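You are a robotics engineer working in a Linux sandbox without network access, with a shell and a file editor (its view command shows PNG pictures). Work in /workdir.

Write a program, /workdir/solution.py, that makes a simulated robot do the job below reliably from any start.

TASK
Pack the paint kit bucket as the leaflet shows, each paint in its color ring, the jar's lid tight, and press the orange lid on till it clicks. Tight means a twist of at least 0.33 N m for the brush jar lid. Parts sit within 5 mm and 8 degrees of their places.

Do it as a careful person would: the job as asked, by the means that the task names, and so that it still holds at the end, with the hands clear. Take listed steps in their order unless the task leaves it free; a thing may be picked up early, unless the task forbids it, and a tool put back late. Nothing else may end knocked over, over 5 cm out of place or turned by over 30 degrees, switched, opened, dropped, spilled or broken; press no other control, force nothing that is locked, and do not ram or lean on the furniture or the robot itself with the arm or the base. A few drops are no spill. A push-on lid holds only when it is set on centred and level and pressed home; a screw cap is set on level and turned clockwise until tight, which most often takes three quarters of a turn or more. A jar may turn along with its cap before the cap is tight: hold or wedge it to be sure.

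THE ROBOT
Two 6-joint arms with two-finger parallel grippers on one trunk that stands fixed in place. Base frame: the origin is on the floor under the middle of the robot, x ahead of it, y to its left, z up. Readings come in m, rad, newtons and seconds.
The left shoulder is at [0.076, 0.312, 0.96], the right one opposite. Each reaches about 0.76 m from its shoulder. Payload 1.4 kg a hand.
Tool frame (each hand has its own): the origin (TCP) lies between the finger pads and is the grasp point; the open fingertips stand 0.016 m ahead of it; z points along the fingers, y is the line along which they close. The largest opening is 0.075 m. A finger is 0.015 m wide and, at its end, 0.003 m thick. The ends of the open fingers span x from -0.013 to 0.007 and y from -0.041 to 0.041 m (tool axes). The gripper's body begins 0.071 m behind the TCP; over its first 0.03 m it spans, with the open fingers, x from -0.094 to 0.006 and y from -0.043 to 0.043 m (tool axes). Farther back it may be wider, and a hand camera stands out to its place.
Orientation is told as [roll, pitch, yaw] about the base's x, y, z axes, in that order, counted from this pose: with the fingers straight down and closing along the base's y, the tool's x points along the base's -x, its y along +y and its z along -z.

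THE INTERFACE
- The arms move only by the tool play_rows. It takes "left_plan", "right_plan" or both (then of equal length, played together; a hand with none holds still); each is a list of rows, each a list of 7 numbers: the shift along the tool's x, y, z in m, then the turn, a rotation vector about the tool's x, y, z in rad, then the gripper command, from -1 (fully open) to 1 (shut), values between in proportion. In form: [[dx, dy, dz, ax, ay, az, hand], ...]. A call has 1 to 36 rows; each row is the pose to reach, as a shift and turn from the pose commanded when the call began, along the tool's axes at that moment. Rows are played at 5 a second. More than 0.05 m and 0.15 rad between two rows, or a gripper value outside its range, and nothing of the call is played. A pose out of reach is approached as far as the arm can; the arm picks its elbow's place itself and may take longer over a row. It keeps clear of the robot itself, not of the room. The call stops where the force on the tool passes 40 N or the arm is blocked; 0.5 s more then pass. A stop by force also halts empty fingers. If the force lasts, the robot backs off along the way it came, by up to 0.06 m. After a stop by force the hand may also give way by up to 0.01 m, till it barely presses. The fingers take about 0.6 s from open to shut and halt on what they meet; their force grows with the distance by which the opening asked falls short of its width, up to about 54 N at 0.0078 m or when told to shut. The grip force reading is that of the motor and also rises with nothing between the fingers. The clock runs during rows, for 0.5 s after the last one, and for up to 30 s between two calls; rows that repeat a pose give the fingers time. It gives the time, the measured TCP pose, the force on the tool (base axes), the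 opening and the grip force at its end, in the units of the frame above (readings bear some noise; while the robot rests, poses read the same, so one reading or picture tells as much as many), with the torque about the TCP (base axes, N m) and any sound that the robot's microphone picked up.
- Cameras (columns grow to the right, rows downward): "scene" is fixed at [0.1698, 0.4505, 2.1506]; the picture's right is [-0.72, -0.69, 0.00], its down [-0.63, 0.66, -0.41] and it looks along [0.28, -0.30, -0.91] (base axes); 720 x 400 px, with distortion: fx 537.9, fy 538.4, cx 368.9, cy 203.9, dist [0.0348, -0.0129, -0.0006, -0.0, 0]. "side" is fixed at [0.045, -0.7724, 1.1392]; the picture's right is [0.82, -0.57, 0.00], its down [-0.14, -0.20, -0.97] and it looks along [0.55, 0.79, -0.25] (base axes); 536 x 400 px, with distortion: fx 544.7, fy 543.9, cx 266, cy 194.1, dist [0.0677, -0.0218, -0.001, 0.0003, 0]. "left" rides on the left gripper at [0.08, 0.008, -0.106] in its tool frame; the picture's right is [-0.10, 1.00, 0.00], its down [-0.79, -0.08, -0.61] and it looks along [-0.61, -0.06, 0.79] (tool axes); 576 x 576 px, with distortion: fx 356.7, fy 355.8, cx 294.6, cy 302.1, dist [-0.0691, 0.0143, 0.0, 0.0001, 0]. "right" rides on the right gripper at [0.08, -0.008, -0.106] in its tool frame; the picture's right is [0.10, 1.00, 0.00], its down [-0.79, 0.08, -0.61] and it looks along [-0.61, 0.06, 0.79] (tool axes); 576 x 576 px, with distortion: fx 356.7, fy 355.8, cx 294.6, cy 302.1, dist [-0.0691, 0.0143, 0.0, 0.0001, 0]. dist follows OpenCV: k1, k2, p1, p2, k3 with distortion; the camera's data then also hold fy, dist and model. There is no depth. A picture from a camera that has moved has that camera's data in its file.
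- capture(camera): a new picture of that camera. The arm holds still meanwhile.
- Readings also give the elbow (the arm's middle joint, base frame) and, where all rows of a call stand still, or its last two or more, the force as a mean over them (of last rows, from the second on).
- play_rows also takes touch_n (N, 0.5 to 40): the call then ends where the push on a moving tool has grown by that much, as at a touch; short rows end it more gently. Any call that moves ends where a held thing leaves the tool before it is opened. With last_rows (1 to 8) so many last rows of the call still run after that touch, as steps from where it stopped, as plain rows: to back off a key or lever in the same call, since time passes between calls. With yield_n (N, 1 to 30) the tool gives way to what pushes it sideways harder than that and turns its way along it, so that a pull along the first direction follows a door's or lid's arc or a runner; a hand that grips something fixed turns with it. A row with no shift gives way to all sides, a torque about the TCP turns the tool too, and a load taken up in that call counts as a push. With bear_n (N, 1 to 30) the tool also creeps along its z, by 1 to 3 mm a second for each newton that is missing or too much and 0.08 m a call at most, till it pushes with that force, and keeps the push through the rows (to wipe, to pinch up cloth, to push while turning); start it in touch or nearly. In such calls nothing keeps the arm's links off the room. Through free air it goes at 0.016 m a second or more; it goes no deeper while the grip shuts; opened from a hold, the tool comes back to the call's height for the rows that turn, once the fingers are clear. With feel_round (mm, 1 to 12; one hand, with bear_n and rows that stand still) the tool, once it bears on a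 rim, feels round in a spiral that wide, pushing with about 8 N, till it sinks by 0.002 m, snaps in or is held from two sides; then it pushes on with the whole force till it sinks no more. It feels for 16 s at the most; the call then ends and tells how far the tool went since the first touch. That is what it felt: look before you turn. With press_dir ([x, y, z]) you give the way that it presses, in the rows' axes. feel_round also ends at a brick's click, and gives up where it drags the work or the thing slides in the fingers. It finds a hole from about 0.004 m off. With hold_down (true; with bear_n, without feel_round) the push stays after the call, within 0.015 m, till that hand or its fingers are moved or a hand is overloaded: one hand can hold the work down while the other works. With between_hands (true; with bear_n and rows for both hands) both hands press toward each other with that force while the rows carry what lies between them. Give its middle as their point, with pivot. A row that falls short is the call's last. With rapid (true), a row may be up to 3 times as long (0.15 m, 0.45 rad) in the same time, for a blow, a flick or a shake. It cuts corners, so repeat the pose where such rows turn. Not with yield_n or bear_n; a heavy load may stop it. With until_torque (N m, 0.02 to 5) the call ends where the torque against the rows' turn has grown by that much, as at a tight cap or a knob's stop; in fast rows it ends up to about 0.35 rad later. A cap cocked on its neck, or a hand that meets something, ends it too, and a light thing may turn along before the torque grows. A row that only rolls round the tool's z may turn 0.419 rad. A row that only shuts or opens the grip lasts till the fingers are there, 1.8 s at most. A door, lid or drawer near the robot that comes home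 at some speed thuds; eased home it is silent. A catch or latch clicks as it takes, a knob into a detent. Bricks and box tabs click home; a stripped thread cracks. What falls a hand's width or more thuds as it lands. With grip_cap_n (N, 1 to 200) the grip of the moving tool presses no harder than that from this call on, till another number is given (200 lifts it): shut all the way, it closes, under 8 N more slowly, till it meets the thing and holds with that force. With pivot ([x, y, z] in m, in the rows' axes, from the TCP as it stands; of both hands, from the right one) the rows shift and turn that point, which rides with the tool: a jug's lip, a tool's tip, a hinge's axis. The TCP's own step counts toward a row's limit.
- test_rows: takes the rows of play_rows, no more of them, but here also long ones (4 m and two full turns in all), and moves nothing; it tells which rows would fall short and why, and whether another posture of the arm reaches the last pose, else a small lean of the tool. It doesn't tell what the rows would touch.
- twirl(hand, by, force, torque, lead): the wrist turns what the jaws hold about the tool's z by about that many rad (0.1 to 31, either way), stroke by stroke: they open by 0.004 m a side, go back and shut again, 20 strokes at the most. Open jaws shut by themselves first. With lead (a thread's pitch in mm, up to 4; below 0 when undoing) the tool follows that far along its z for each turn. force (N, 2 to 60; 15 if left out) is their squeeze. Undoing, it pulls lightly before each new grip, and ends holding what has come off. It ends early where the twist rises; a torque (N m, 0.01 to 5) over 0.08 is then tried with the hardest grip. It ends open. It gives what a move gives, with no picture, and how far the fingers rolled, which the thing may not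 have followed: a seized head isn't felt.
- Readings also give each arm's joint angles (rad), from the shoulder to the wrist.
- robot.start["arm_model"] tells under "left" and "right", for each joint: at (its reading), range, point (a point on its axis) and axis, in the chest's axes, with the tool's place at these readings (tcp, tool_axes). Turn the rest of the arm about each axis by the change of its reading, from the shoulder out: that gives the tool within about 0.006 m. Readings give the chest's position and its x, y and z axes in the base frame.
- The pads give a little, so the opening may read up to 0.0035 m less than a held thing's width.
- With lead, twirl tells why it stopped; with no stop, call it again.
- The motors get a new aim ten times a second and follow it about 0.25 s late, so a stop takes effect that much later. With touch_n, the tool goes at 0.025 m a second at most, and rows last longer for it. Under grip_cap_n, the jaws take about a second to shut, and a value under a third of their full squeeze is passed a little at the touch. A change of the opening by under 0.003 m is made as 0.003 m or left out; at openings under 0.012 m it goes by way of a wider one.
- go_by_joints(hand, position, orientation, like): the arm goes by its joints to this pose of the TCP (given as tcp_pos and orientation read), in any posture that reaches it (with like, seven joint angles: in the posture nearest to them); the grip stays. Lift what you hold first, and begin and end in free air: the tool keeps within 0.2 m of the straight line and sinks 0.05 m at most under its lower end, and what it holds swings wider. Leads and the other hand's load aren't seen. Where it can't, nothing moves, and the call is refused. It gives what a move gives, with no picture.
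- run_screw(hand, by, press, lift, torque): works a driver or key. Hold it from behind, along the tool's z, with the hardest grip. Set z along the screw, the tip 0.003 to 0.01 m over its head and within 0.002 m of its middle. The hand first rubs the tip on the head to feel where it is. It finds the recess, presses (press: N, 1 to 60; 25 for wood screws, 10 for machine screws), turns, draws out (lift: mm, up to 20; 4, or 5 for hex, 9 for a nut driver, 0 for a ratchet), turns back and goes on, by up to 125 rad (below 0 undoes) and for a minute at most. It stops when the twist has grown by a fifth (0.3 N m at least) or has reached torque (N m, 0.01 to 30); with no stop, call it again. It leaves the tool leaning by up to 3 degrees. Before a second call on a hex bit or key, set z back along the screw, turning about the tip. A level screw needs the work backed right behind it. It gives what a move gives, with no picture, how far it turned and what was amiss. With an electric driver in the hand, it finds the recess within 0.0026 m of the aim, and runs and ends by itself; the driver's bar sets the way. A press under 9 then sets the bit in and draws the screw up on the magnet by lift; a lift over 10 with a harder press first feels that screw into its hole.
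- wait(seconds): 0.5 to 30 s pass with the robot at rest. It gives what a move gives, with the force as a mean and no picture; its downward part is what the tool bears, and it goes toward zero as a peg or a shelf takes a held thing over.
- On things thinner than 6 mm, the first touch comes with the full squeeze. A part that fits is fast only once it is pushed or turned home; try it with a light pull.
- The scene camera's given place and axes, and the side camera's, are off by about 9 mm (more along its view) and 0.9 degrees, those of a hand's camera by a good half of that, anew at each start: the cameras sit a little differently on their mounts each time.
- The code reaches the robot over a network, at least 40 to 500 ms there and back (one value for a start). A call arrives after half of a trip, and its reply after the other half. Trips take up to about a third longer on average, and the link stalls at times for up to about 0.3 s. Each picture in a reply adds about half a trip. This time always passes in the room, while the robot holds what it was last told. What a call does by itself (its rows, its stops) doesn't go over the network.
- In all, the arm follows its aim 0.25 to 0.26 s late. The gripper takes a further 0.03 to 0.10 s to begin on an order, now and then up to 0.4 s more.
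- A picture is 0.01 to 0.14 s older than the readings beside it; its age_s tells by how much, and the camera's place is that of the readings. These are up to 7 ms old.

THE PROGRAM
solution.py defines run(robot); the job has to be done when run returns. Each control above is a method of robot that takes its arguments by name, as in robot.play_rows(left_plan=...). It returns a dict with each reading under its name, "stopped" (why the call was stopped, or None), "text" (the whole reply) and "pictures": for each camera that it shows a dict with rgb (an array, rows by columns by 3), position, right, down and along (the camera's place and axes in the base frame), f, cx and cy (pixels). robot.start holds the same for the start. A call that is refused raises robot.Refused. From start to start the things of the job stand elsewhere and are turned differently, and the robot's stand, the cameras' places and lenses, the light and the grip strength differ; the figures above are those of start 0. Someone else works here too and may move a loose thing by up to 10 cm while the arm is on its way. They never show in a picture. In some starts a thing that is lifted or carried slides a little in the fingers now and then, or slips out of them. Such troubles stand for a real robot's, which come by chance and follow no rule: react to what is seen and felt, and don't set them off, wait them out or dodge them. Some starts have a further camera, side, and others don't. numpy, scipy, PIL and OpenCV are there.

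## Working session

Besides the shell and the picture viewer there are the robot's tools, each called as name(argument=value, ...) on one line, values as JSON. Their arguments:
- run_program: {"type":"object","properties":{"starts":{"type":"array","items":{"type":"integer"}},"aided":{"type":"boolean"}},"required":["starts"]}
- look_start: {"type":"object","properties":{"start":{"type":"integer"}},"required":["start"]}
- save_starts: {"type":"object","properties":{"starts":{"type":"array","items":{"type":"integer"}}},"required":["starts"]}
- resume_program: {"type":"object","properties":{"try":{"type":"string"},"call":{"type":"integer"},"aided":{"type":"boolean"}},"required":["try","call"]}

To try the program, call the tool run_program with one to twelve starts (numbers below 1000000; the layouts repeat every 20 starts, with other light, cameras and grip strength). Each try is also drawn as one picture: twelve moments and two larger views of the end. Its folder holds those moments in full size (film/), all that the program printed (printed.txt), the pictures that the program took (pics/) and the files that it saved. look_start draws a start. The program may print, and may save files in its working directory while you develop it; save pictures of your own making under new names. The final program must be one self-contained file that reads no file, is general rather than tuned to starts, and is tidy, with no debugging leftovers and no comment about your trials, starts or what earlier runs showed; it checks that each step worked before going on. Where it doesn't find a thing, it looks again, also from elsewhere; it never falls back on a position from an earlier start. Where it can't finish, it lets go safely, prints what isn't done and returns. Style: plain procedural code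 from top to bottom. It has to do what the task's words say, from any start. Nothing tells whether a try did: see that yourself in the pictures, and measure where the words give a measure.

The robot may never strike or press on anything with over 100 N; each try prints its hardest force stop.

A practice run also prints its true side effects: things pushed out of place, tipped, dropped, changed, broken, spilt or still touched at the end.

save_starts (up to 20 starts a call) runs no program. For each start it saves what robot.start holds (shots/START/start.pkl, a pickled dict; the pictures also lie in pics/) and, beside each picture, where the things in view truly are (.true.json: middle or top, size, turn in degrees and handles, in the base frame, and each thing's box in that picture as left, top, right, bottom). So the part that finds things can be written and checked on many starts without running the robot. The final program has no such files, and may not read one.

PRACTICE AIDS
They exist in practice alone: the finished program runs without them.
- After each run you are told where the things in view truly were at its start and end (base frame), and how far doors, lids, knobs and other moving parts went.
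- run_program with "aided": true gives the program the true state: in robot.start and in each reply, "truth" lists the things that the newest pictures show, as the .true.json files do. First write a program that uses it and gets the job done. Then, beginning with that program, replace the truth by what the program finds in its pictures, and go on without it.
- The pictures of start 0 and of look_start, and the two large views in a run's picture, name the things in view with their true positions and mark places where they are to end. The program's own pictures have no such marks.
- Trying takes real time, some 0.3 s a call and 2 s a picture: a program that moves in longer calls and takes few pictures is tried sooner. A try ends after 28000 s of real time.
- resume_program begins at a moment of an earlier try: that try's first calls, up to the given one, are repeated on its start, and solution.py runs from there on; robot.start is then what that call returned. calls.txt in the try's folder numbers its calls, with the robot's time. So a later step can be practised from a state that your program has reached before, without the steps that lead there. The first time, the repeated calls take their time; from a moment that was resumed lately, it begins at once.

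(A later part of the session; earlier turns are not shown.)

```bash
cd /workdir && cat src/i_lids.py src/j_job.py src/z_dev.py; cat build.py
```

```text
# ---------------------------------------------------------------- the jar's lid

TIGHT = 0.6
STROKE = 24 * DEG
MEETING = frame((0.44, -0.01, 0.235)) @ spin(Z, 45 * DEG) @ spin(-Y, 35 * DEG)


def swing(w, arm, T, axis, start, end, push=0.0, pace=0.6):
    """Takes the tool through the pose T, turned about the z axis of a frame from one angle to another."""
    poses = axis @ spin(Z, between(start, end, 1 + int(abs(end - start) / 0.15))) @ inv(axis) @ T
    return travel(w, arm, [arm.q, *reach(w, arm, poses, arm.q)[0]], pace, push=push)


def stroke_start(w, arm):
    """The tool's pose on the jar's lid from which it has room for one stroke between the bucket's walls."""
    top, bearing = apply(w.things["cap"].T, [0, 0, 0.0135]), yaw_of(w.things["bucket"].T) + 60 * DEG
    starts, ends = (pointing(top, b, np.arange(-11, -2) * DEG) @ frame(-PAD) for b in (bearing, bearing - STROKE))
    return starts[np.minimum(reach(w, arm, ends)[1], 0.18).argmax()]


def screw_on(w):
    """Starts the lid on its thread in short strokes, pressing so that the jar stays. Returns whether the fingers hold it."""
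    arm, cap = w.arms["right"], w.things["cap"]
    plan = Record(arm=arm, tool=stroke_start(w, arm), width=0.045, opening=0.051)
    if not approach(w, "cap", plan) or not clasp(w, plan):
        return False
    for _ in range(3):
        tool, axis = stroke_start(w, arm), frame(cap.T[:3, 3])
        swing(w, arm, tool, axis, 0, -STROKE, push=13)
        ease(w, arm)
        set_fingers(w, arm, plan.opening)
        swing(w, arm, tool, axis, -STROKE, -4 * DEG)
        loosen(w, w.things["bucket"].slot, 1.5 * MM * ON_MAT)
        look(w, arm.name)
        home_in(w, arm, stroke_start(w, arm), PAD, 1.5 * MM)
        if not clasp(w, plan):
            return False
    return True


def twist_of(w, arm, axis):
    """The torque with which the hand turns clockwise about the z axis of a frame, as the motors tell it."""
    return np.array(w.reply[arm.name + "_torque"]) @ axis[:3, 2]


def hand_over(w, giver, taker):
    giver.holds, taker.holds = None, giver.holds
    put(w, taker.holds, taker.name, w.things[taker.holds].T, IN_HAND)


def regrip(w, right, left, start):
    """Lets go of the lid while the left hand holds the jar, and grips it again at the start of a stroke."""
    jar, grasp = w.things["jar"], inv(start.jar) @ start.tool
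    ease(w, right)
    set_fingers(w, right, 0.06)
    turned = yaw_of(inv(start.jar) @ jar.T)
    put(w, "jar", "right", jar.T @ spin(Z, -turned), IN_HAND)
    hand_over(w, right, left)
    swing(w, right, jar.T @ grasp, jar.T, turned, 0)
    for _ in range(3):
        look(w, "right")
        home_in(w, right, jar.T @ grasp, PAD, 2.5 * MM)
        set_fingers(w, right, 0)
        if still_held(right):
            hand_over(w, left, right)
            return
        set_fingers(w, right, 0.06)
    raise RuntimeError("the jar's lid could not be gripped again")


def twist_tight(w, right, left):
    """Turns the lid, stroke by stroke, while the left hand holds the jar. Returns whether the torque was reached."""
    jar = w.things["jar"]
    start = Record(jar=jar.T, tool=right.T)
    swing(w, right, right.T, jar.T, 0, -5 * DEG, pace=0.3)
    free = twist_of(w, right, jar.T)
    set_fingers(w, left, 0)
    left.width, left.shut = 0.042, 0.04
    for _ in range(7):
        torque, angle = 0, 0
        while angle < 80 and still_held(left) and still_held(right):
            step = 8 if torque < 0.2 else 3
            swing(w, right, right.T, jar.T, 0, -step * DEG, pace=0.3)
            torque, angle = twist_of(w, right, jar.T) - free, angle + step
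            if torque > TIGHT:
                print(f"the jar's lid is tight: {torque:.2f} N m")
                return True
        if not still_held(left):
            break
        regrip(w, right, left, start)
    return False


def tighten(w):
    """Lifts the jar by its lid to the other hand, which holds it for the twisting. Returns whether the lid is tight."""
    right, left, jar = w.arms["right"], w.arms["left"], w.things["jar"]
    put(w, "cap", "jar", jar.T @ frame(0.0645 * Z), 0.3 * ON_MAT)
    put(w, "jar", "right", jar.T, IN_HAND)
    right.holds, grasp = "jar", inv(jar.T) @ right.T
    if not lifted(w, right, right.T, between(0, 0.15, 6)):
        return False
    turned = spin(Z, 15 * DEG + yaw_of(grasp @ DOWN))
    if not travel(w, right, reach(w, right, MEETING @ inv(turned) @ grasp, right.q)[0], 0.6):
        return False
    hold = turned @ pointing([0, 0, 0.024], -110 * DEG, 100 * DEG) @ frame(-PAD)
    left.grip = -1.0
    tight = False
    if go_over(w, left, jar.T @ hold @ frame(-0.08 * Z)) and shows(look(w, "left"), ["jar"]):
        hold = jar.T @ hold
        home_in(w, left, hold @ frame(-0.06 * Z), within=2 * MM)
        travel(w, left, reach(w, left, hold @ frame(np.outer([-0.03, 0], Z)), left.q)[0], 0.5)
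        tight = twist_tight(w, right, left)
        ease(w, right)
        set_fingers(w, left, 0.075)
        travel(w, left, reach(w, left, hold @ frame(np.outer([-0.03, -0.09], Z)), left.q)[0], 0.7)
        loosen(w, jar.slot, IN_HAND * MM)
    else:
        put(w, "cap", "right", w.things["cap"].T, IN_HAND)
        put(w, "jar", "caddy", seat_pose(w, SEATS["jar"]), IN_HAND)
        right.holds = "cap"
    park(w, left)
    return tight


def close_jar(w):
    for _ in range(4):
        carry(w, "cap", seat_for)
        tight = screw_on(w) and tighten(w)
        carry(w, "jar", seat_for)
        if tight:
            return
    raise RuntimeError("the jar's lid is not tight")


# ---------------------------------------------------------------- the bucket's lid

def draw_near(w):
    """Hooks two open fingers behind the lid's handle and draws it over the mat toward the robot."""
    lid = w.things["lid"]
    arm = w.arms["left" if lid.T[1, 3] > 0 else "right"]
    leans = np.arange(25, 65, 3) * DEG
    hooks = np.array([pointing([0.014 + 0.02 * np.tan(a), 0, 0.022], 0, a) @ frame([-7 * MM, 0, -14 * MM]) for a in leans])
    fine = np.min([reach(w, arm, raised(lid.T @ hooks, dz))[1] for dz in (0, 0.05)], 0) > 0.08
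    hook = hooks[fine.argmax()]
    make_way(w, arm)
    arm.grip = 1 - 0.06 / 0.0375
    start = lid.T
    if not go_over(w, arm, raised(lid.T @ hook, 0.05)) or not shows(observe(w, arm), ["lid"]):
        lid.doubted = True
    if lid.doubted or norm(lid.T[:3, 3] - start[:3, 3]) > 0.015:
        return
    home_in(w, arm, raised(lid.T @ hook, 0.035), within=2 * MM)
    lifted(w, arm, lid.T @ hook, [0.015, 0])
    home_in(w, arm, lid.T @ hook, within=1.5 * MM)
    goal = frame([0.485, np.sign(lid.T[1, 3]) * 0.28, 0])
    way = nudged(lid.T, between(np.zeros(6), gap(lid.T, goal @ frame(-0.008 * X)), 10))
    travel(w, arm, reach(w, arm, way @ hook, arm.q)[0], 0.3)
    lifted(w, arm, frame(0.006 * X) @ arm.T, [0, 0.025, 0.05])
    put(w, "lid", None, goal, 8 * ON_MAT * [1, 1, 1, 1, 1, 0.4])
    observe(w, arm)


def press_home(w, arm):
    """Sets the held lid on the bucket and presses harder and harder. Returns whether it clicked."""
    clicks = w.clicks
    if bring_in(w, arm, SEATS["lid"]):
        for push in (8, 14, 20, 25, 30, 35):
            if w.clicks == clicks:
                travel(w, arm, [arm.q], push=push)
        ease(w, arm)
    return w.clicks > clicks


def close_bucket(w):
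    for _ in range(7):
        settle_doubts(w)
        things = known(w, ["lid"])
        plan = plan_carry(w, "lid", holds_now(w, "lid", things), SEATS["lid"], things)
        if plan and (plan.arm.holds or take(w, "lid", plan)) and press_home(w, plan.arm):
            let_go(w, plan.arm, SEATS["lid"])
            return
        if not plan and w.things["lid"].parent is None:
            draw_near(w)
    raise RuntimeError("the bucket's lid did not click")
# ---------------------------------------------------------------- the job

def seat_mm(parent, position, entry, drop=0, **more):
    return seat_on(parent, frame(np.multiply(position, MM)), entry * MM, drop * MM, **more)


SEATS = {"caddy": seat_mm("bucket", (0, 0, 4), 94, 8),
         "jar": seat_mm("caddy", (*HOLES["jar"][:2], 4), 24, 12),
         "cap": seat_mm("jar", (0, 0, 66), 10, hands=["right"], hidden=True),
         **{name: seat_mm("caddy", (*HOLES[name][:2], 4), 24, 12) for name in ("varnish", *PAINTS)},
         "tray": seat_mm("bucket", (0, 0, 98.5), 37, hidden=True),
         "brush 1": seat_mm("tray", (46, 0, 3), 9), "brush 2": seat_mm("tray", (-46, 0, 3), 9),
         "dauber 1": seat_mm("tray", (0, 66, 3), 9), "dauber 2": seat_mm("tray", (0, -66, 3), 9),
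         "lid": seat_mm("bucket", (0, 0, 124), 11.5)}
WORK_PLACE = frame((0.455, -0.03, 0))


def end_pose(name):
    return end_pose(SEATS[name].parent) @ SEATS[name].local if name in SEATS else WORK_PLACE


def staged(w, name):
    """The other things as they will stand when this one's turn comes."""
    before = ["bucket", *list(SEATS)[:list(SEATS).index(name)]]
    return [posed(w, other, end_pose(other)) for other in before] + known(w, [*before, name])


def end_seat(name):
    return seat_on(None, end_pose(name), SEATS[name].entry, SEATS[name].drop, SEATS[name].hands)


def waiting_spot(w, name):
    return stopover(w, name, end_seat(name), known(w, [name]), staged(w, name))


def clear_for_bucket(w, name):
    """Sets a small thing aside if it is in the bucket's way, or could not be packed from where it is."""
    thing, then = w.things[name], staged(w, name)
    in_the_way = room(then[:1], apply(thing.T, thing.skin)).min() < 0.015
    if in_the_way or not plan_carry(w, name, holds_now(w, name, then), end_seat(name), then):
        carry(w, name, waiting_spot)


def seat_for(w, name):
    return SEATS.get(name, seat_on(None, WORK_PLACE))


def pack(w, name):
    if name == "lid":
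        close_bucket(w)
    elif name == "cap":
        close_jar(w)
    else:
        carry(w, name, seat_for)


def small_things(w):
    return sorted((name for name in SEATS if name not in LARGE), key=lambda n: (n in HOLES, -w.things[n].high[1]))


def withdraw(w):
    """Puts down what the hands still hold, on a free spot or else where they are, and takes them out of the way."""
    check_grips(w)
    for arm in w.arms.values():
        for spot in free_spots(w, arm.holds, known(w, family(w, arm.holds)), arm.name)[:3] if arm.holds else ():
            if arm.holds:
                set_down(w, arm, seat_on(None, spot))
        while arm.holds:
            height = arm.T[2, 3]
            lifted(w, arm, arm.T, [-0.012], 0.15)
            if arm.T[2, 3] > height - 5 * MM:
                let_go(w, arm, seat_on(None, np.eye(4)))
        park(w, arm)


def run(robot):
    w, todo = new_world(robot), ["bucket", *SEATS]
    try:
        survey(w)
        for name in small_things(w):
            clear_for_bucket(w, name)
        while todo:
            pack(w, todo[0])
            todo.pop(0)
        print("the kit is packed and its lid has clicked")
    except (RuntimeError, ValueError, robot.Refused) as trouble:
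        print(f"stopped, as {trouble}; not done: {', '.join(todo)}")
    withdraw(w)
import pickle, time, os, sys, traceback, copy
np.set_printoptions(precision=1, suppress=True, linewidth=200)
import ctypes
    for f in ("scipy_openblas_set_num_threads64_", "scipy_openblas_set_num_threads", "openblas_set_num_threads"):
        getattr(ctypes.CDLL(l), f, lambda n: 0)(1)
cv2.setNumThreads(1)
RESUME = None; STOP = 99; LIMIT = 4200; VERB = 1; AFTER = None
D = Record(calls=0, pics=0, truth=None, t0=time.time(), clock=0)
TRUE = {"caddy": "paint caddy", "varnish": "varnish bottle", "jar": "brush jar", "tray": "brush tray", "cap": "brush jar lid", "lid": "paint kit lid", "brush": "short foam brush", "dauber": "sponge dauber"}
class Spy:
    def __init__(s, r): s.r = r; s.start = r.start; s.Refused = r.Refused
    def __getattr__(s, k):
        def f(**a):
            if time.time() - D.t0 > LIMIT and not getattr(D, "over", 0): D.over = 1; raise TimeoutError("dev limit")
            D.calls += 1; r = getattr(s.r, k)(**a); D.clock = r.get("time_s", D.clock); D.last = r
            if r.get("truth") and k == "capture": D.truth = r["truth"]
            extra = [l for l in r["text"].split("\n") if any(x in l.lower() for x in ("sound", "heard", "reach", "stopped", "short"))]
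            if r["stopped"] or extra or VERB > 2: say("  !", k, {x: y for x, y in a.items() if "plan" not in x and x != "press_dir"}, (" | ".join(extra) or str(r["stopped"]))[:170])
            return r
        return f
def say(*a, loud=False):
    os.makedirs("dbg", exist_ok=True); print(f"[{D.calls}]", *a, file=open("dbg/log.txt", "a"))
    if loud: print(f"[{D.calls} {D.clock:.0f}s]", *a, flush=True)
def snapshot(w):
    return dict(x=w.x, P=w.P, level=w.level, arms=w.arms, cameras=w.cameras, calls=D.calls, pics=D.pics, extra={k: v for k, v in vars(w).items() if k not in ("robot", "x", "P", "level", "arms", "cameras", "things", "reply")},
                things={n: {k: v for k, v in vars(t).items() if k not in ("shape", "skin", "G", "low", "high")} for n, t in w.things.items()})
def restore(s, robot=None):
    w = Record(robot=robot, x=s["x"].copy(), P=s["P"].copy(), level=s["level"], arms=copy.deepcopy(s["arms"]), cameras=s["cameras"], things={}, reply=None, **{"clicks": 0, **s["extra"]})
    for n, shape in kit_shapes().items():
        skin = skin_of(shape); w.things[n] = Record(shape=shape, skin=skin, low=skin.min(0), high=skin.max(0), **{"doubted": False, **s["things"][n]})
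    for a in w.arms.values(): a.watches = getattr(a, "watches", False)
    refresh(w, w.x); D.calls, D.pics = s["calls"], s["pics"]
    return w
def overlay(w, pic, k=1.0):
    T = known(w); E = visible_edges(pic, pic.C, T, T); uv = project(pic, pic.C, E.P)
    im = cv2.resize(np.clip(pic.image * (0.7 + 0.3 * pic.clear[..., None]) * 1.2, 0, 255).astype("u1"), None, fx=k, fy=k, interpolation=cv2.INTER_CUBIC)
    if len(uv):
        off, sure = find_edges(pic, uv, E.n, E.step, 2)
        for u, o, s in zip(uv, off, sure): cv2.circle(im, tuple(int(round(v)) for v in (u + .5) * k - .5), 1, (0, 255, 0) if s > .3 and abs(o) < 1.2 else (255, 0, 255), -1)
    return im
def true_of(w, name):
    if not D.truth or name in ("mat", "bucket"): return None
    t = w.things[name]; c = apply(inv(node_of(w, "base", w.x)[0]) @ t.T, (t.low + t.high) / 2)
    L = [e for e in (D.truth["things"] if isinstance(D.truth, dict) else D.truth) if e["name"] == TRUE.get(name.split()[0], "travel paint")]
    if not L: return None
    e = min(L, key=lambda e: norm(e["centre"] - c)); return (c - e["centre"]) * 1e3, e
_take_picture, _look, _put, _travel, _home_in = take_picture, look, put, travel, home_in
def take_picture(w, camera):
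    p = w.robot.capture(camera=camera)["pictures"][camera]; D.pics += 1
    os.makedirs("dbg", exist_ok=True); s = snapshot(w); s["P"] = s["P"].astype("f4"); s["truth"] = D.truth; s["camera"] = camera
    s["picture"] = {**p, "rgb": cv2.imencode(".png", p["rgb"])[1]}
    pickle.dump(s, open(f"dbg/p{D.pics:03d}.pkl", "wb"))
    return prepare(w, camera, p)
def look(w, camera):
    pic = _look(w, camera); S = pic.support; arm = w.arms.get(camera)
    cv2.imwrite(f"dbg/p{D.pics:03d}.jpg", overlay(w, pic)[..., ::-1], [1, 85])
    o = f"  look {D.pics} {camera[0]} all {np.average([v[0] for v in S.values()], weights=[v[1] for v in S.values()]) if S else 0:.2f}"
    o += " low:" + ",".join(f"{n}{v[0]:.1f}/{v[1]}" for n, v in S.items() if v[0] < 0.4 and v[1] > 15 and n != "mat")
    n = getattr(D, "focus", None)
    if n:
        o += f" | {n} {S.get(n, (0, 0))[0]:.2f}/{S.get(n, (0, 0))[1]}"; a = true_of(w, n); par = getattr(D, "parent", None); b = true_of(w, par) if par and w.things[n].parent else None
        if a: o += f" err {a[0] - b[0]} rel" if b else f" err {a[0]}"; o += f" tilt {tilt_of(w.things[n].T) / DEG:.1f}/{a[1]['tilt']}"
    if VERB: say(o)
    return pic
def home_in(w, arm, T, *a, **k):
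    m0 = miss_of(arm, T, a[0] if a else np.zeros(3)); c = D.calls; m = _home_in(w, arm, T, *a, **k)
    if VERB > 1: say("  home", m0 * 1e3, "->", m * 1e3, D.calls - c)
    return m
_play = play
def play(w, arm, aims, **o):
    a0, q0, T0 = arm.aim.copy(), arm.q.copy(), arm.T; r = _play(w, arm, aims, **o); os.makedirs("dbg", exist_ok=True)
    pickle.dump(dict(call=D.calls, hand=arm.name, a0=a0, q0=q0, T0=T0, aims=np.array(aims), q=arm.q, aim=arm.aim, side=arm.side, T=arm.T, holds=arm.holds, o=o,
                     reply={k: v for k, v in w.reply.items() if k not in ("pictures", "truth")}), open("dbg/trace.pkl", "ab"))
    return r
_set_fingers = set_fingers
def set_fingers(w, arm, opening):
    _set_fingers(w, arm, opening)
    if opening == 0: say(f"  shut {arm.opening * 1e3:.1f}")
def wrap_fn(name, before=None, show=lambda r: r):
    f = globals()[name]
    def g(w, *a, **k):
        if before: before(w, *a, **k)
        r = f(w, *a, **k); say(name, "->", show(r)); return r
    globals()[name] = g
_lower = lower
def lower(w, arm, seat):
    m0 = short_of(w, arm, seat, 0)[:3]; f0 = w.reply[arm.name + "_ft_force"][2]; r = _lower(w, arm, seat)
    say("  lower", r, "from", -m0 * 1e3, "to", -short_of(w, arm, seat, 0)[:3] * 1e3, f"drop {seat.drop * 1e3:.0f} Fz {f0}->{w.reply[arm.name + '_ft_force'][2]}"); return r
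def _b_take(w, name, plan):
    D.focus = name; g = plan.tool
    say(f"take {name} at {w.things[name].T[:3, 3] * 1e3} {plan.arm.name} merit {plan.merit:.1f} lean {np.arccos(min(1, -g[2, 2])) / DEG:.0f} bearing {yaw_of(plan.tool @ DOWN) / DEG:.0f}")
def _b_set(w, arm, seat, *a):
    D.parent = seat.parent; say(f"set {arm.holds} w {arm.opening * 1e3:.1f} on {seat.parent} {seat_pose(w, seat)[:3, 3] * 1e3}")
wrap_fn("take", _b_take); wrap_fn("set_down", _b_set); wrap_fn("hunt", lambda w, n: say("hunt", n)); wrap_fn("locate")
for _n in ("screw_on", "regrip", "twist_tight", "tighten", "draw_near"): wrap_fn(_n)
wrap_fn("press_home")
_twist_of = twist_of
def twist_of(w, arm, axis):
    r = _twist_of(w, arm, axis); say(f"  twist {r:.2f} left {_twist_of(w, w.arms['left'], axis):.2f} F", np.array(w.reply["right_ft_force"]), np.array(w.reply["left_ft_force"]), f"yaw {yaw_of(inv(MEETING) @ arm.T @ DOWN) / DEG:.0f}"); return r
_check_grips = check_grips
def check_grips(w):
    for a in w.arms.values():
        if a.holds and not still_held(a): say(f"NOTE LOST {a.holds} at {w.things[a.holds].T[:3, 3] * 1e3}")
    _check_grips(w)
def steps(w):
    return [(clear_for_bucket, name) for name in small_things(w)] + [(pack, name) for name in ("bucket", *SEATS)]
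def run(robot):
    spy = Spy(robot)
    if RESUME:
        w = restore(pickle.load(open(f"/workdir/runs/{RESUME[0]}/dbg/s{RESUME[1]}.pkl", "rb")), spy); first = RESUME[-1]
    else:
        w = new_world(spy); survey(w); first = 0
        say("survey", " ".join(f"{t.name}{t.T[:2, 3] * 1e3}" for t in known(w)), f"cpu {time.time() - D.t0:.0f}")
    os.makedirs("dbg", exist_ok=True)
    try:
        for i, (action, name) in enumerate(steps(w)):
            if i < first: continue
            pickle.dump(snapshot(w), open(f"dbg/s{i}.pkl", "wb")); D.focus = None
            if i >= STOP: say("STOP", i); break
            say(f"== STEP {i} {action.__name__[:4]} {name} real {time.time() - D.t0:.0f}"); action(w, name)
        if AFTER: AFTER(w)
    except Exception:
        say(traceback.format_exc()[-700:]); print(traceback.format_exc()[-120:]); pickle.dump(snapshot(w), open("dbg/send.pkl", "wb"))
    if STOP == 99 and not getattr(D, "over", 0): withdraw(w)
    say("END real", round(time.time() - D.t0), loud=True)
import sys,glob
parts=[open(f).read().rstrip('\n') for f in sorted(glob.glob('/workdir/src/[a-y]_*.py'))]
open('/workdir/lib.py','w').write('\n\n\n'.join(parts)+'\n')
if len(sys.argv)>1 and sys.argv[1]=='final': open('/workdir/solution.py','w').write('\n\n\n'.join(parts)+'\n')
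elif len(sys.argv)>1:
    parts.append(open('/workdir/src/z_dev.py').read())
    for a in sys.argv[1:]:
        if a.endswith('.py'): parts.append(open(a).read())
        elif '=' in a: parts.append(a)
    open('/workdir/solution.py','w').write('\n\n\n'.join(parts)+'\n')
```

```bash
cd /workdir && cat tmp/q6.py; python tmp/q6.py 040; ./sm 40
```

```text
import re,glob,collections,sys,numpy as np
G=collections.defaultdict(list)
for d in [d for r in sys.argv[1:] for d in sorted(glob.glob(f'/workdir/runs/{r}_*'))]:
    name=par=None
    for l in open(d+'/dbg/log.txt'):
        m=re.search(r'\] set (.*) w [\d.]+ on (\w+)',l)
        if m: name,par=m.groups()
        if 'pack lid' in l: name,par='lid','bucket'
        m=re.match(r'\[(\d+)\] +lower (\w+) from \[(.*)\] to \[(.*)\] drop (\d+) Fz (\S+)->(\S+)',l)
        if m:
            k=('mat' if par=='None' else name.split()[0]); k='paint' if k in('yellow','orange','red','purple','blue','green') else k
            G[k].append((m.group(2)=='True',np.array(m.group(3).split(),float),np.array(m.group(4).split(),float),float(m.group(5)),float(m.group(7))))
for k,v in G.items():
    ok=[x for x in v if x[0]]; h=np.array([x[2][2]-x[3] for x in ok]); lat=np.array([np.hypot(*x[2][:2]) for x in ok]); F=np.array([x[4] for x in ok])
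    print(f'{k:8s} ok {len(ok)}/{len(v)} h-drop {h.min():.1f} {np.median(h):.1f} {h.max():.1f} lat {np.median(lat):.1f} {np.sort(lat)[-3:].round(1)} Fz {np.median(F):.1f} {F.max():.1f} drops',dict(collections.Counter(int(x[3]) for x in ok)))
mat      ok 51/51 h-drop -1.4 1.0 4.6 lat 1.7 [ 4.   6.1 10.5] Fz 3.9 8.7 drops {0: 51}
caddy    ok 8/8 h-drop -1.8 0.0 6.7 lat 1.5 [1.7 1.7 3.8] Fz 1.3 3.3 drops {0: 6, 4: 1, 8: 1}
jar      ok 16/17 h-drop -6.1 -3.2 1.9 lat 0.9 [1.7 1.9 2.2] Fz 1.0 1.8 drops {12: 15, 6: 1}
cap      ok 8/21 h-drop 0.1 1.0 1.9 lat 1.3 [1.7 2.5 3.7] Fz 4.8 6.5 drops {0: 8}
varnish  ok 8/11 h-drop -2.4 -0.8 1.8 lat 0.8 [1.2 1.2 1.2] Fz 0.8 2.0 drops {12: 2, 6: 6}
paint    ok 47/73 h-drop -11.4 -2.7 7.9 lat 1.0 [1.8 1.9 9.2] Fz 0.7 12.5 drops {12: 42, 0: 1, 6: 4}
tray     ok 7/36 h-drop 0.4 0.8 1.7 lat 1.1 [1.4 1.6 2.5] Fz 2.9 4.1 drops {0: 7}
brush    ok 14/14 h-drop -0.3 1.6 2.2 lat 1.4 [1.7 1.8 1.8] Fz 5.5 9.4 drops {0: 14}
dauber   ok 14/14 h-drop -1.9 0.6 1.3 lat 1.0 [1.6 1.7 2.9] Fz 2.4 9.3 drops {0: 14}
lid      ok 7/9 h-drop 1.0 1.8 3.2 lat 2.5 [2.6 3.2 3.9] Fz 1.6 5.9 drops {0: 7}
#### /workdir/runs/040_start11

0 brush 1 [11] R21/91 ->(394 -262) v 
1 brush 2 [43] R8/89 ->(440 -432) v 
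2 cap [63] R30/74 ->(567 -435) v 
3 dauber 1 [88] R0/-75 ->(400 -397) v 
4 dauber 2 [109] R22/1 ->(406 143) v 
13 bucket [131] R30/-1 ->(455 -30) v 
14 caddy [157] R30/89 v 
15 jar [181] L30/6 v 
16 cap [203] R0/-120 xxxv screw_on regrip regrip tighten v 
17 varnish [376] L30/4 v 
18 yellow [413] L20/75 v 
19 orange [438] L0/-41 v 
20 red [467] L10/17 v 
21 purple [493] L22/-7 xxxxxxxxxxSET-FAIL[581] ->(400 350) v L30/-0 v 
22 blue [617] L22/-3 v 
23 green [652] L10/71 v 
24 tray [677] R30/-1 xv 
25 brush 1 [729] R22/91 v 
26 brush 2 [761] R0/1 v 
27 dauber 1 [792] R22/0 v 
28 dauber 2 [822] L30/-0 v 
29 lid [851] draw_near L30/-90 xv {play_rows {} heard: snap} END real 2293 

#### /workdir/runs/040_start13

0 brush 1 [11] R21/92 ->(407 -253) v 
1 brush 2 [42] R8/91 ->(456 -423) v 
2 cap [62] R30/72 ->(578 -422) v 
3 dauber 1 [83] R0/-72 ->(415 -389) v 
4 dauber 2 [104] R22/0 ->(588 -184) v 
13 bucket [124] L30/0 ->(455 -30) {play_rows {} stopped in row 1 (left hand): the held thing left the tool; the commanded p} SET-FAIL[140] NOTE LOST bucket at [621.4   2.9  20.9] hunt bucket L30/4 ->(455 -30) v 
14 caddy [171] R30/90 v 
15 jar [201] L20/84 v 
16 cap [240] R10/-120 v screw_on regrip regrip tighten v 
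17 varnish [391] L37/-12 xv 
18 yellow [435] L10/-18 v 
19 orange [468] L0/-30 v 
20 red [494] L10/1 v 
21 purple [528] L22/1 xxxxxxxv 
22 blue [622] L10/18 v 
23 green [652] L10/74 xv 
24 tray [717] R37/0 xxxxxxxxxxSET-FAIL[838] v 
25 brush 1 [860] R22/90 v 
26 brush 2 [890] R0/1 v 
27 dauber 1 [924] R22/0 v 
28 dauber 2 [953] R22/-0 v 
29 lid [978] draw_near L30/-90 xv {play_rows {} heard: snap} END real 2501 

#### /workdir/runs/040_start14

0 brush 1 [11] R21/91 ->(407 -242) v 
1 brush 2 [41] R8/90 ->(456 -422) v 
2 cap [64] R30/74 ->(582 -423) v 
3 dauber 1 [86] R22/-52 ->(410 150) v 
4 dauber 2 [108] R8/-1 ->(420 -389) v 
13 bucket [132] L37/0 ->(455 -30) v 
14 caddy [157] R15/90 v 
15 jar [183] L30/5 v 
16 cap [220] R10/-120 v screw_on regrip regrip tighten v 
17 varnish [360] L37/-8 xv 
18 yellow [401] L10/-30 v 
19 orange [431] L0/-45 v 
20 red [453] L0/-2 xv 
21 purple [506] L30/2 xv 
22 blue [550] L10/29 xv 
23 green [611] L10/72 v 
24 tray [642] R37/1 TAKE-FAIL[661] R37/2 TAKE-FAIL[663] R45/5 v 
25 brush 1 [696] R22/90 v 
26 brush 2 [721] R8/0 v 
27 dauber 1 [746] L8/-0 v 
28 dauber 2 [770] R8/-0 v 
29 lid [792] draw_near L30/-89 v {play_rows {} heard: snap} END real 1978 

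#### /workdir/runs/040_start15

0 brush 1 [11] R8/90 ->(457 -430) v 
1 brush 2 [36] R15/90 TAKE-FAIL[40] L21/-91 ->(412 386) v 
2 cap [73] R30/76 ->(585 -414) v 
3 dauber 1 [95] R22/0 ->(412 135) v 
4 dauber 2 [117] R0/-75 ->(415 -380) v 
13 bucket [139] L37/0 ->(455 -30) v 
14 caddy [171] R30/90 v 
15 jar [195] L20/85 xv 
16 cap [240] R10/-120 v screw_on regrip regrip tighten v 
17 varnish [386] L37/-12 v 
18 yellow [416] L10/-31 v 
19 orange [443] L0/-60 v 
20 red [469] L0/0 v 
21 purple [501] L22/1 SET-FAIL[513] ->(428 243) v L22/-0 xxv 
22 blue [577] L10/31 v 
23 green [608] L10/73 v 
24 tray [646] R37/0 xxxxSET-FAIL[712] hunt bucket xxv 
25 brush 1 [762] R22/1 v 
26 brush 2 [797] L15/-90 v 
27 dauber 1 [821] L8/45 v 
28 dauber 2 [843] R8/-0 v 
29 lid [867] draw_near L30/-90 v {play_rows {} heard: snap} END real 2210 

#### /workdir/runs/040_start16

0 brush 1 [11] R8/89 ->(448 -427) v 
1 brush 2 [34] L21/-92 ->(408 363) v 
2 cap [69] R30/77 ->(575 -425) v 
3 dauber 1 [93] R8/1 ->(408 -389) v 
4 dauber 2 [113] R8/-89 ->(408 -341) v 
13 bucket [136] R30/-1 ->(455 -30) v 
14 caddy [169] R30/89 v 
15 jar [195] L20/84 v 
16 cap [225] R0/-120 xxxxxxxxxxSET-FAIL[391] v screw_on regrip regrip tighten v 
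17 varnish [514] L37/-14 v 
18 yellow [552] L10/-37 v 
19 orange [579] L0/-56 v 
20 red [615] L15/-3 xv 
21 purple [653] L30/-4 v 
22 blue [683] L10/28 v 
23 green [715] L10/87 v 
24 tray [749] R37/-0 TAKE-FAIL[753] R37/-1 TAKE-FAIL[759] hunt tray R45/-2 TAKE-FAIL[772] hunt tray R30/0 TAKE-FAIL[791] R37/-0 xv 
25 brush 1 [840] R22/0 v 
26 brush 2 [866] L8/-90 v 
27 dauber 1 [890] R22/0 v 
28 dauber 2 [919] R8/0 v 
29 lid [941] draw_near L30/-90 v {play_rows {} heard: snap} END real 2255 

#### /workdir/runs/040_start17

0 brush 1 [10] R21/91 ->(448 -433) v 
1 brush 2 [41] R0/89 ->(411 -326) v 
2 cap [67] R30/75 ->(584 -423) v 
3 dauber 1 [92] R22/-7 ->(416 141) v 
4 dauber 2 [113] R0/-71 ->(412 -230) v 
13 bucket [133] R30/-1 ->(455 -30) v 
14 caddy [153] R15/89 v 
15 jar [180] L30/5 v 
16 cap [211] R10/-120 v screw_on regrip regrip tighten v 
17 varnish [355] L37/-10 v 
18 yellow [381] L22/-7 v 
19 orange [410] L0/-75 v 
20 red [434] L0/-4 v 
21 purple [466] L22/5 SET-FAIL[475] ->(422 289) v L30/0 v 
22 blue [515] L10/45 v 
23 green [553] L10/86 v 
24 tray [583] R37/-1 xxxxxxxxxxSET-FAIL[707] xv 
25 brush 1 [745] R22/-0 v 
26 brush 2 [778] R8/89 v 
27 dauber 1 [804] L10/15 v 
28 dauber 2 [827] R8/-0 v 
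29 lid [854] draw_near L30/-90 v {play_rows {} heard: snap} END real 2164 

#### /workdir/runs/040_start18

0 brush 1 [10] R8/91 ->(456 -423) v 
1 brush 2 [30] R15/90 TAKE-FAIL[34] L21/-91 ->(412 366) v 
2 cap [68] R30/72 ->(590 -410) v 
3 dauber 1 [91] R8/5 ->(414 -378) v 
4 dauber 2 [114] R8/-89 ->(414 -234) v 
13 bucket [134] L37/-0 ->(455 -30) v 
14 caddy [161] R15/90 v 
15 jar [191] L30/2 v 
16 cap [230] R10/-120 v hunt tray screw_on regrip regrip tighten v 
17 varnish [380] L37/-12 xv 
18 yellow [412] L10/-43 v 
19 orange [441] L0/-59 v 
20 red [469] L0/-3 v 
21 purple [498] L30/5 xxv 
22 blue [549] L10/43 v SET-FAIL[589] hunt blue END real 1595 
RuntimeError: the blue was not found
#### /workdir/runs/040_start19

0 brush 1 [10] R8/91 ->(421 -240) v 
1 brush 2 [34] L21/-91 ->(413 383) v 
2 cap [68] R30/74 ->(431 -419) v 
3 dauber 1 [93] R30/-46 ->(421 156) v 
4 dauber 2 [114] R8/0 ->(491 -418) v 
13 bucket [135] L37/1 ->(455 -30) v 
14 caddy [155] R22/91 v 
15 jar [186] L20/89 v 
16 cap [215] R0/-0 v screw_on regrip regrip tighten v 
17 varnish [363] L30/-2 v 
18 yellow [388] L10/-33 v 
19 orange [415] L0/-58 v 
20 red [443] L0/-1 v 
21 purple [470] L22/5 v 
22 blue [497] L10/29 v 
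23 green [528] L10/75 v 
24 tray [557] R45/1 TAKE-FAIL[561] hunt tray R45/1 TAKE-FAIL[571] hunt tray R45/2 v 
25 brush 1 [604] R22/90 v 
26 brush 2 [637] L8/-89 v 
27 dauber 1 [665] L8/-0 v 
28 dauber 2 [689] R8/0 v 
29 lid [713] draw_near L22/-90 v {play_rows {} heard: snap} END real 1870 
```

```bash
cd /workdir && awk '/STEP 24/,/STEP 25/' runs/040_start13/dbg/log.txt | cut -c1-190 | head -120
```

```text
[717] == STEP 24 pack tray real 1801
[717] take tray at [ 680.1 -291.3    0. ] right merit 5.2 lean 37 bearing 0
[721]   look 180 r all 0.90 low: | tray 0.89/317 err [ 4.2  5.2 -4.6] tilt 0.0/0
[726]   look 181 r all 0.90 low: | tray 0.90/260 err [ 4.2  5.3 -4.7] tilt 0.0/0
[729]   shut 55.4
[729] take -> True
[729] set tray w 55.4 on bucket [457.  -34.8  98.9]
[733]   look 182 r all 0.65 low:orange0.2/17,red0.3/21,yellow0.2/16 | tray 0.81/242 err [ 2.5  4.1 -2.4] tilt 0.7/1
[734]   look 183 l all 0.75 low:orange0.2/20 | tray 0.86/313 err [ 2.9  4.9 -2.8] tilt 0.6/1
[737]   look 184 r all 0.71 low: | tray 0.82/247 err [ 2.   4.5 -2.4] tilt 0.6/1
[738]   look 185 l all 0.74 low: | tray 0.76/313 err [ 2.5  4.7 -2.8] tilt 0.5/1
[742]   look 186 r all 0.69 low: | tray 0.80/245 err [ 2.3  4.7 -3.1] tilt 0.5/1
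[743]   look 187 l all 0.75 low: | tray 0.79/312 err [ 2.5  4.9 -3.3] tilt 0.6/1
[745]   look 188 r all 0.73 low: | tray 0.84/244 err [ 1.8  4.6 -2.8] tilt 0.3/0
[746]   look 189 l all 0.79 low: | tray 0.81/313 err [ 2.3  4.7 -3.2] tilt 0.3/0
[747]   lower False from [ 0.6  0.9 43.8] to [ 4.5  3.7 36.4] drop 0 Fz -1.2->2.2
[750]   look 190 r all 0.71 low: | tray 0.81/245 err [ 2.6  4.7 -1.9] tilt 0.2/0
[751]   look 191 l all 0.83 low: | tray 0.83/307 err [ 2.5  4.8 -3.3] tilt 0.3/0
[755]   look 192 r all 0.71 low: | tray 0.82/244 err [ 2.3  3.8 -3.3] tilt 0.3/0
[756]   look 193 l all 0.78 low: | tray 0.83/308 err [ 2.7  5.  -3.4] tilt 0.3/0
[757]   lower False from [ 0.8 -0.7 43.6] to [ 1.7 -1.6 35.2] drop 0 Fz -0.8->5.8
[760]   look 194 r all 0.72 low:bucket0.3/48 | tray 0.82/248 err [ 2.   4.3 -2.7] tilt 1.1/1
[761]   look 195 l all 0.79 low: | tray 0.84/307 err [ 2.7  4.5 -2.8] tilt 1.1/1
[764]   look 196 r all 0.70 low: | tray 0.81/243 err [ 2.1  4.9 -2.3] tilt 0.5/0
[765]   look 197 l all 0.77 low: | tray 0.83/311 err [ 2.7  5.  -2.3] tilt 0.5/0
[766]   lower False from [-1.4  0.4 44.6] to [-1.   0.1 33.9] drop 0 Fz -0.6->6.9
[769]   look 198 r all 0.68 low:bucket0.0/45 | tray 0.80/246 err [ 2.4  4.3 -1.8] tilt 2.8/3
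[770]   look 199 l all 0.83 low: | tray 0.88/303 err [ 2.6  4.3 -3.1] tilt 3.1/3
[773]   look 200 r all 0.63 low:caddy0.2/29 | tray 0.75/247 err [ 2.1  5.  -2.8] tilt 0.6/1
[774]   look 201 l all 0.75 low: | tray 0.75/307 err [ 2.2  4.9 -2.4] tilt 0.5/1
[775]   lower False from [ 0.3  2.4 46.6] to [ 4.2  5.6 36.5] drop 0 Fz -0.7->5.4
[778]   look 202 r all 0.68 low:bucket0.3/44 | tray 0.77/246 err [ 1.   5.1 -3.3] tilt 1.3/1
[779]   look 203 l all 0.82 low: | tray 0.76/305 err [ 1.3  5.3 -2.6] tilt 1.3/1
[783]   look 204 r all 0.66 low:caddy0.2/31 | tray 0.76/249 err [ 1.6  4.9 -3.5] tilt 0.2/0
[784]   look 205 l all 0.78 low: | tray 0.81/306 err [ 1.6  4.9 -3.3] tilt 0.4/0
[786]   look 206 r all 0.63 low:caddy0.2/23 | tray 0.74/247 err [ 1.7  4.7 -2.7] tilt 0.2/0
[787]   look 207 l all 0.79 low: | tray 0.83/306 err [ 1.7  4.7 -2.6] tilt 0.2/0
[788]   lower False from [ 2.   0.1 43.3] to [ 6.   1.1 36.1] drop 0 Fz -0.1->2.9
[791]   look 208 r all 0.67 low:bucket0.3/44 | tray 0.77/248 err [ 1.4  4.5 -2.4] tilt 0.2/0
[792]   look 209 l all 0.81 low: | tray 0.84/304 err [ 1.6  5.6 -2.3] tilt 0.2/0
[796]   look 210 r all 0.64 low:caddy0.2/20 | tray 0.76/247 err [ 1.7  4.7 -3.4] tilt 0.4/1
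[797]   look 211 l all 0.75 low: | tray 0.77/305 err [ 2.   4.7 -2.3] tilt 0.4/1
[798]   lower False from [-0.  -1.8 43.6] to [ 1.1 -1.6 35.7] drop 0 Fz -1.1->9.4
[801]   look 212 r all 0.61 low:bucket0.1/46 | tray 0.72/246 err [ 1.   5.4 -2.1] tilt 1.1/1
[802]   look 213 l all 0.78 low: | tray 0.85/298 err [ 1.6  5.3 -2.2] tilt 1.2/2
[805]   look 214 r all 0.61 low:caddy0.1/19 | tray 0.72/246 err [ 1.   5.1 -3.1] tilt 0.6/0
[806]   look 215 l all 0.82 low: | tray 0.83/306 err [ 1.3  5.2 -3. ] tilt 0.5/0
[807]   lower False from [-2.8  4.  43.9] to [-1.   4.4 36.2] drop 0 Fz -0.6->8.2
[810]   look 216 r all 0.72 low:bucket0.0/24 | tray 0.79/244 err [ 2.   4.9 -2.7] tilt 1.1/1
[811]   look 217 l all 0.80 low: | tray 0.84/297 err [ 2.   4.8 -2.6] tilt 1.3/1
[813]   look 218 r all 0.67 low:caddy0.2/36 | tray 0.79/246 err [ 1.5  5.1 -2.6] tilt 0.3/0
[814]   look 219 l all 0.78 low: | tray 0.81/303 err [ 1.2  5.1 -2.6] tilt 0.4/0
[815]   lower False from [ 1.9  2.7 45.4] to [ 6.4  5.2 36.4] drop 0 Fz 1.2->4.7
[818]   look 220 r all 0.59 low:bucket0.2/43,caddy0.1/24 | tray 0.74/246 err [ 1.4  5.1 -2.6] tilt 0.2/0
[819]   look 221 l all 0.81 low: | tray 0.80/300 err [ 1.4  5.1 -2.5] tilt 0.2/0
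[823]   look 222 r all 0.63 low:bucket0.4/34,caddy0.3/29 | tray 0.74/247 err [ 1.1  5.1 -3.2] tilt 0.7/1
[824]   look 223 l all 0.79 low: | tray 0.85/300 err [ 1.1  5.2 -2.9] tilt 0.8/1
[825]   lower False from [ 2.3 -3.  42. ] to [ 5.6 -1.3 36.2] drop 0 Fz -0.3->3.9
[828]   look 224 r all 0.63 low:caddy0.4/28 | tray 0.72/247 err [ 1.7  5.  -2.4] tilt 0.5/1
[829]   look 225 l all 0.80 low: | tray 0.86/301 err [ 1.7  5.1 -3.2] tilt 0.6/1
[832]   look 226 r all 0.65 low:caddy0.3/27 | tray 0.76/248 err [ 1.9  4.4 -3.1] tilt 0.1/0
[833]   look 227 l all 0.76 low: | tray 0.82/301 err [ 2.2  5.5 -3.2] tilt 0.1/0
[834]   lower False from [-3.6 -2.6 44.7] to [-1.7 -2.2 36.1] drop 0 Fz -0.5->9.0
[838] set_down -> False
[838] set tray w 55.4 on bucket [459.3 -35.4  99. ]
[844]   look 228 r all 0.66 low:varnish0.1/54 | tray 0.81/250 err [ 1.8  4.7 -3. ] tilt 0.5/1
[845]   look 229 l all 0.67 low:blue0.3/33,caddy0.3/62,orange0.3/36 | tray 0.81/307 err [ 2.   4.8 -3.2] tilt 0.6/1
[848]   look 230 r all 0.62 low:bucket0.4/41,caddy0.2/36 | tray 0.75/246 err [ 1.8  5.2 -3.1] tilt 0.4/0
[849]   look 231 l all 0.76 low: | tray 0.77/305 err [ 1.8  5.2 -3. ] tilt 0.4/0
[851]   look 232 r all 0.67 low:caddy0.3/33 | tray 0.79/248 err [ 2.2  4.4 -3.2] tilt 0.6/1
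[852]   look 233 l all 0.72 low: | tray 0.73/303 err [ 2.1  5.4 -3.1] tilt 0.6/1
[855]   look 234 r all 0.82 low: | tray 0.84/219 err [ 1.1  5.1 -3.1] tilt 0.3/0
[856]   lower True from [-0.  -0.8 42.8] to [ 1.  -0.4  0.5] drop 0 Fz -0.1->4.1
[860]   look 235 r all 0.84 low: | tray 0.82/273 err [ 0.2  4.7 -2.6] tilt 0.1/0
[860] set_down -> True
[860] == STEP 25 pack brush 1 real 2141
```

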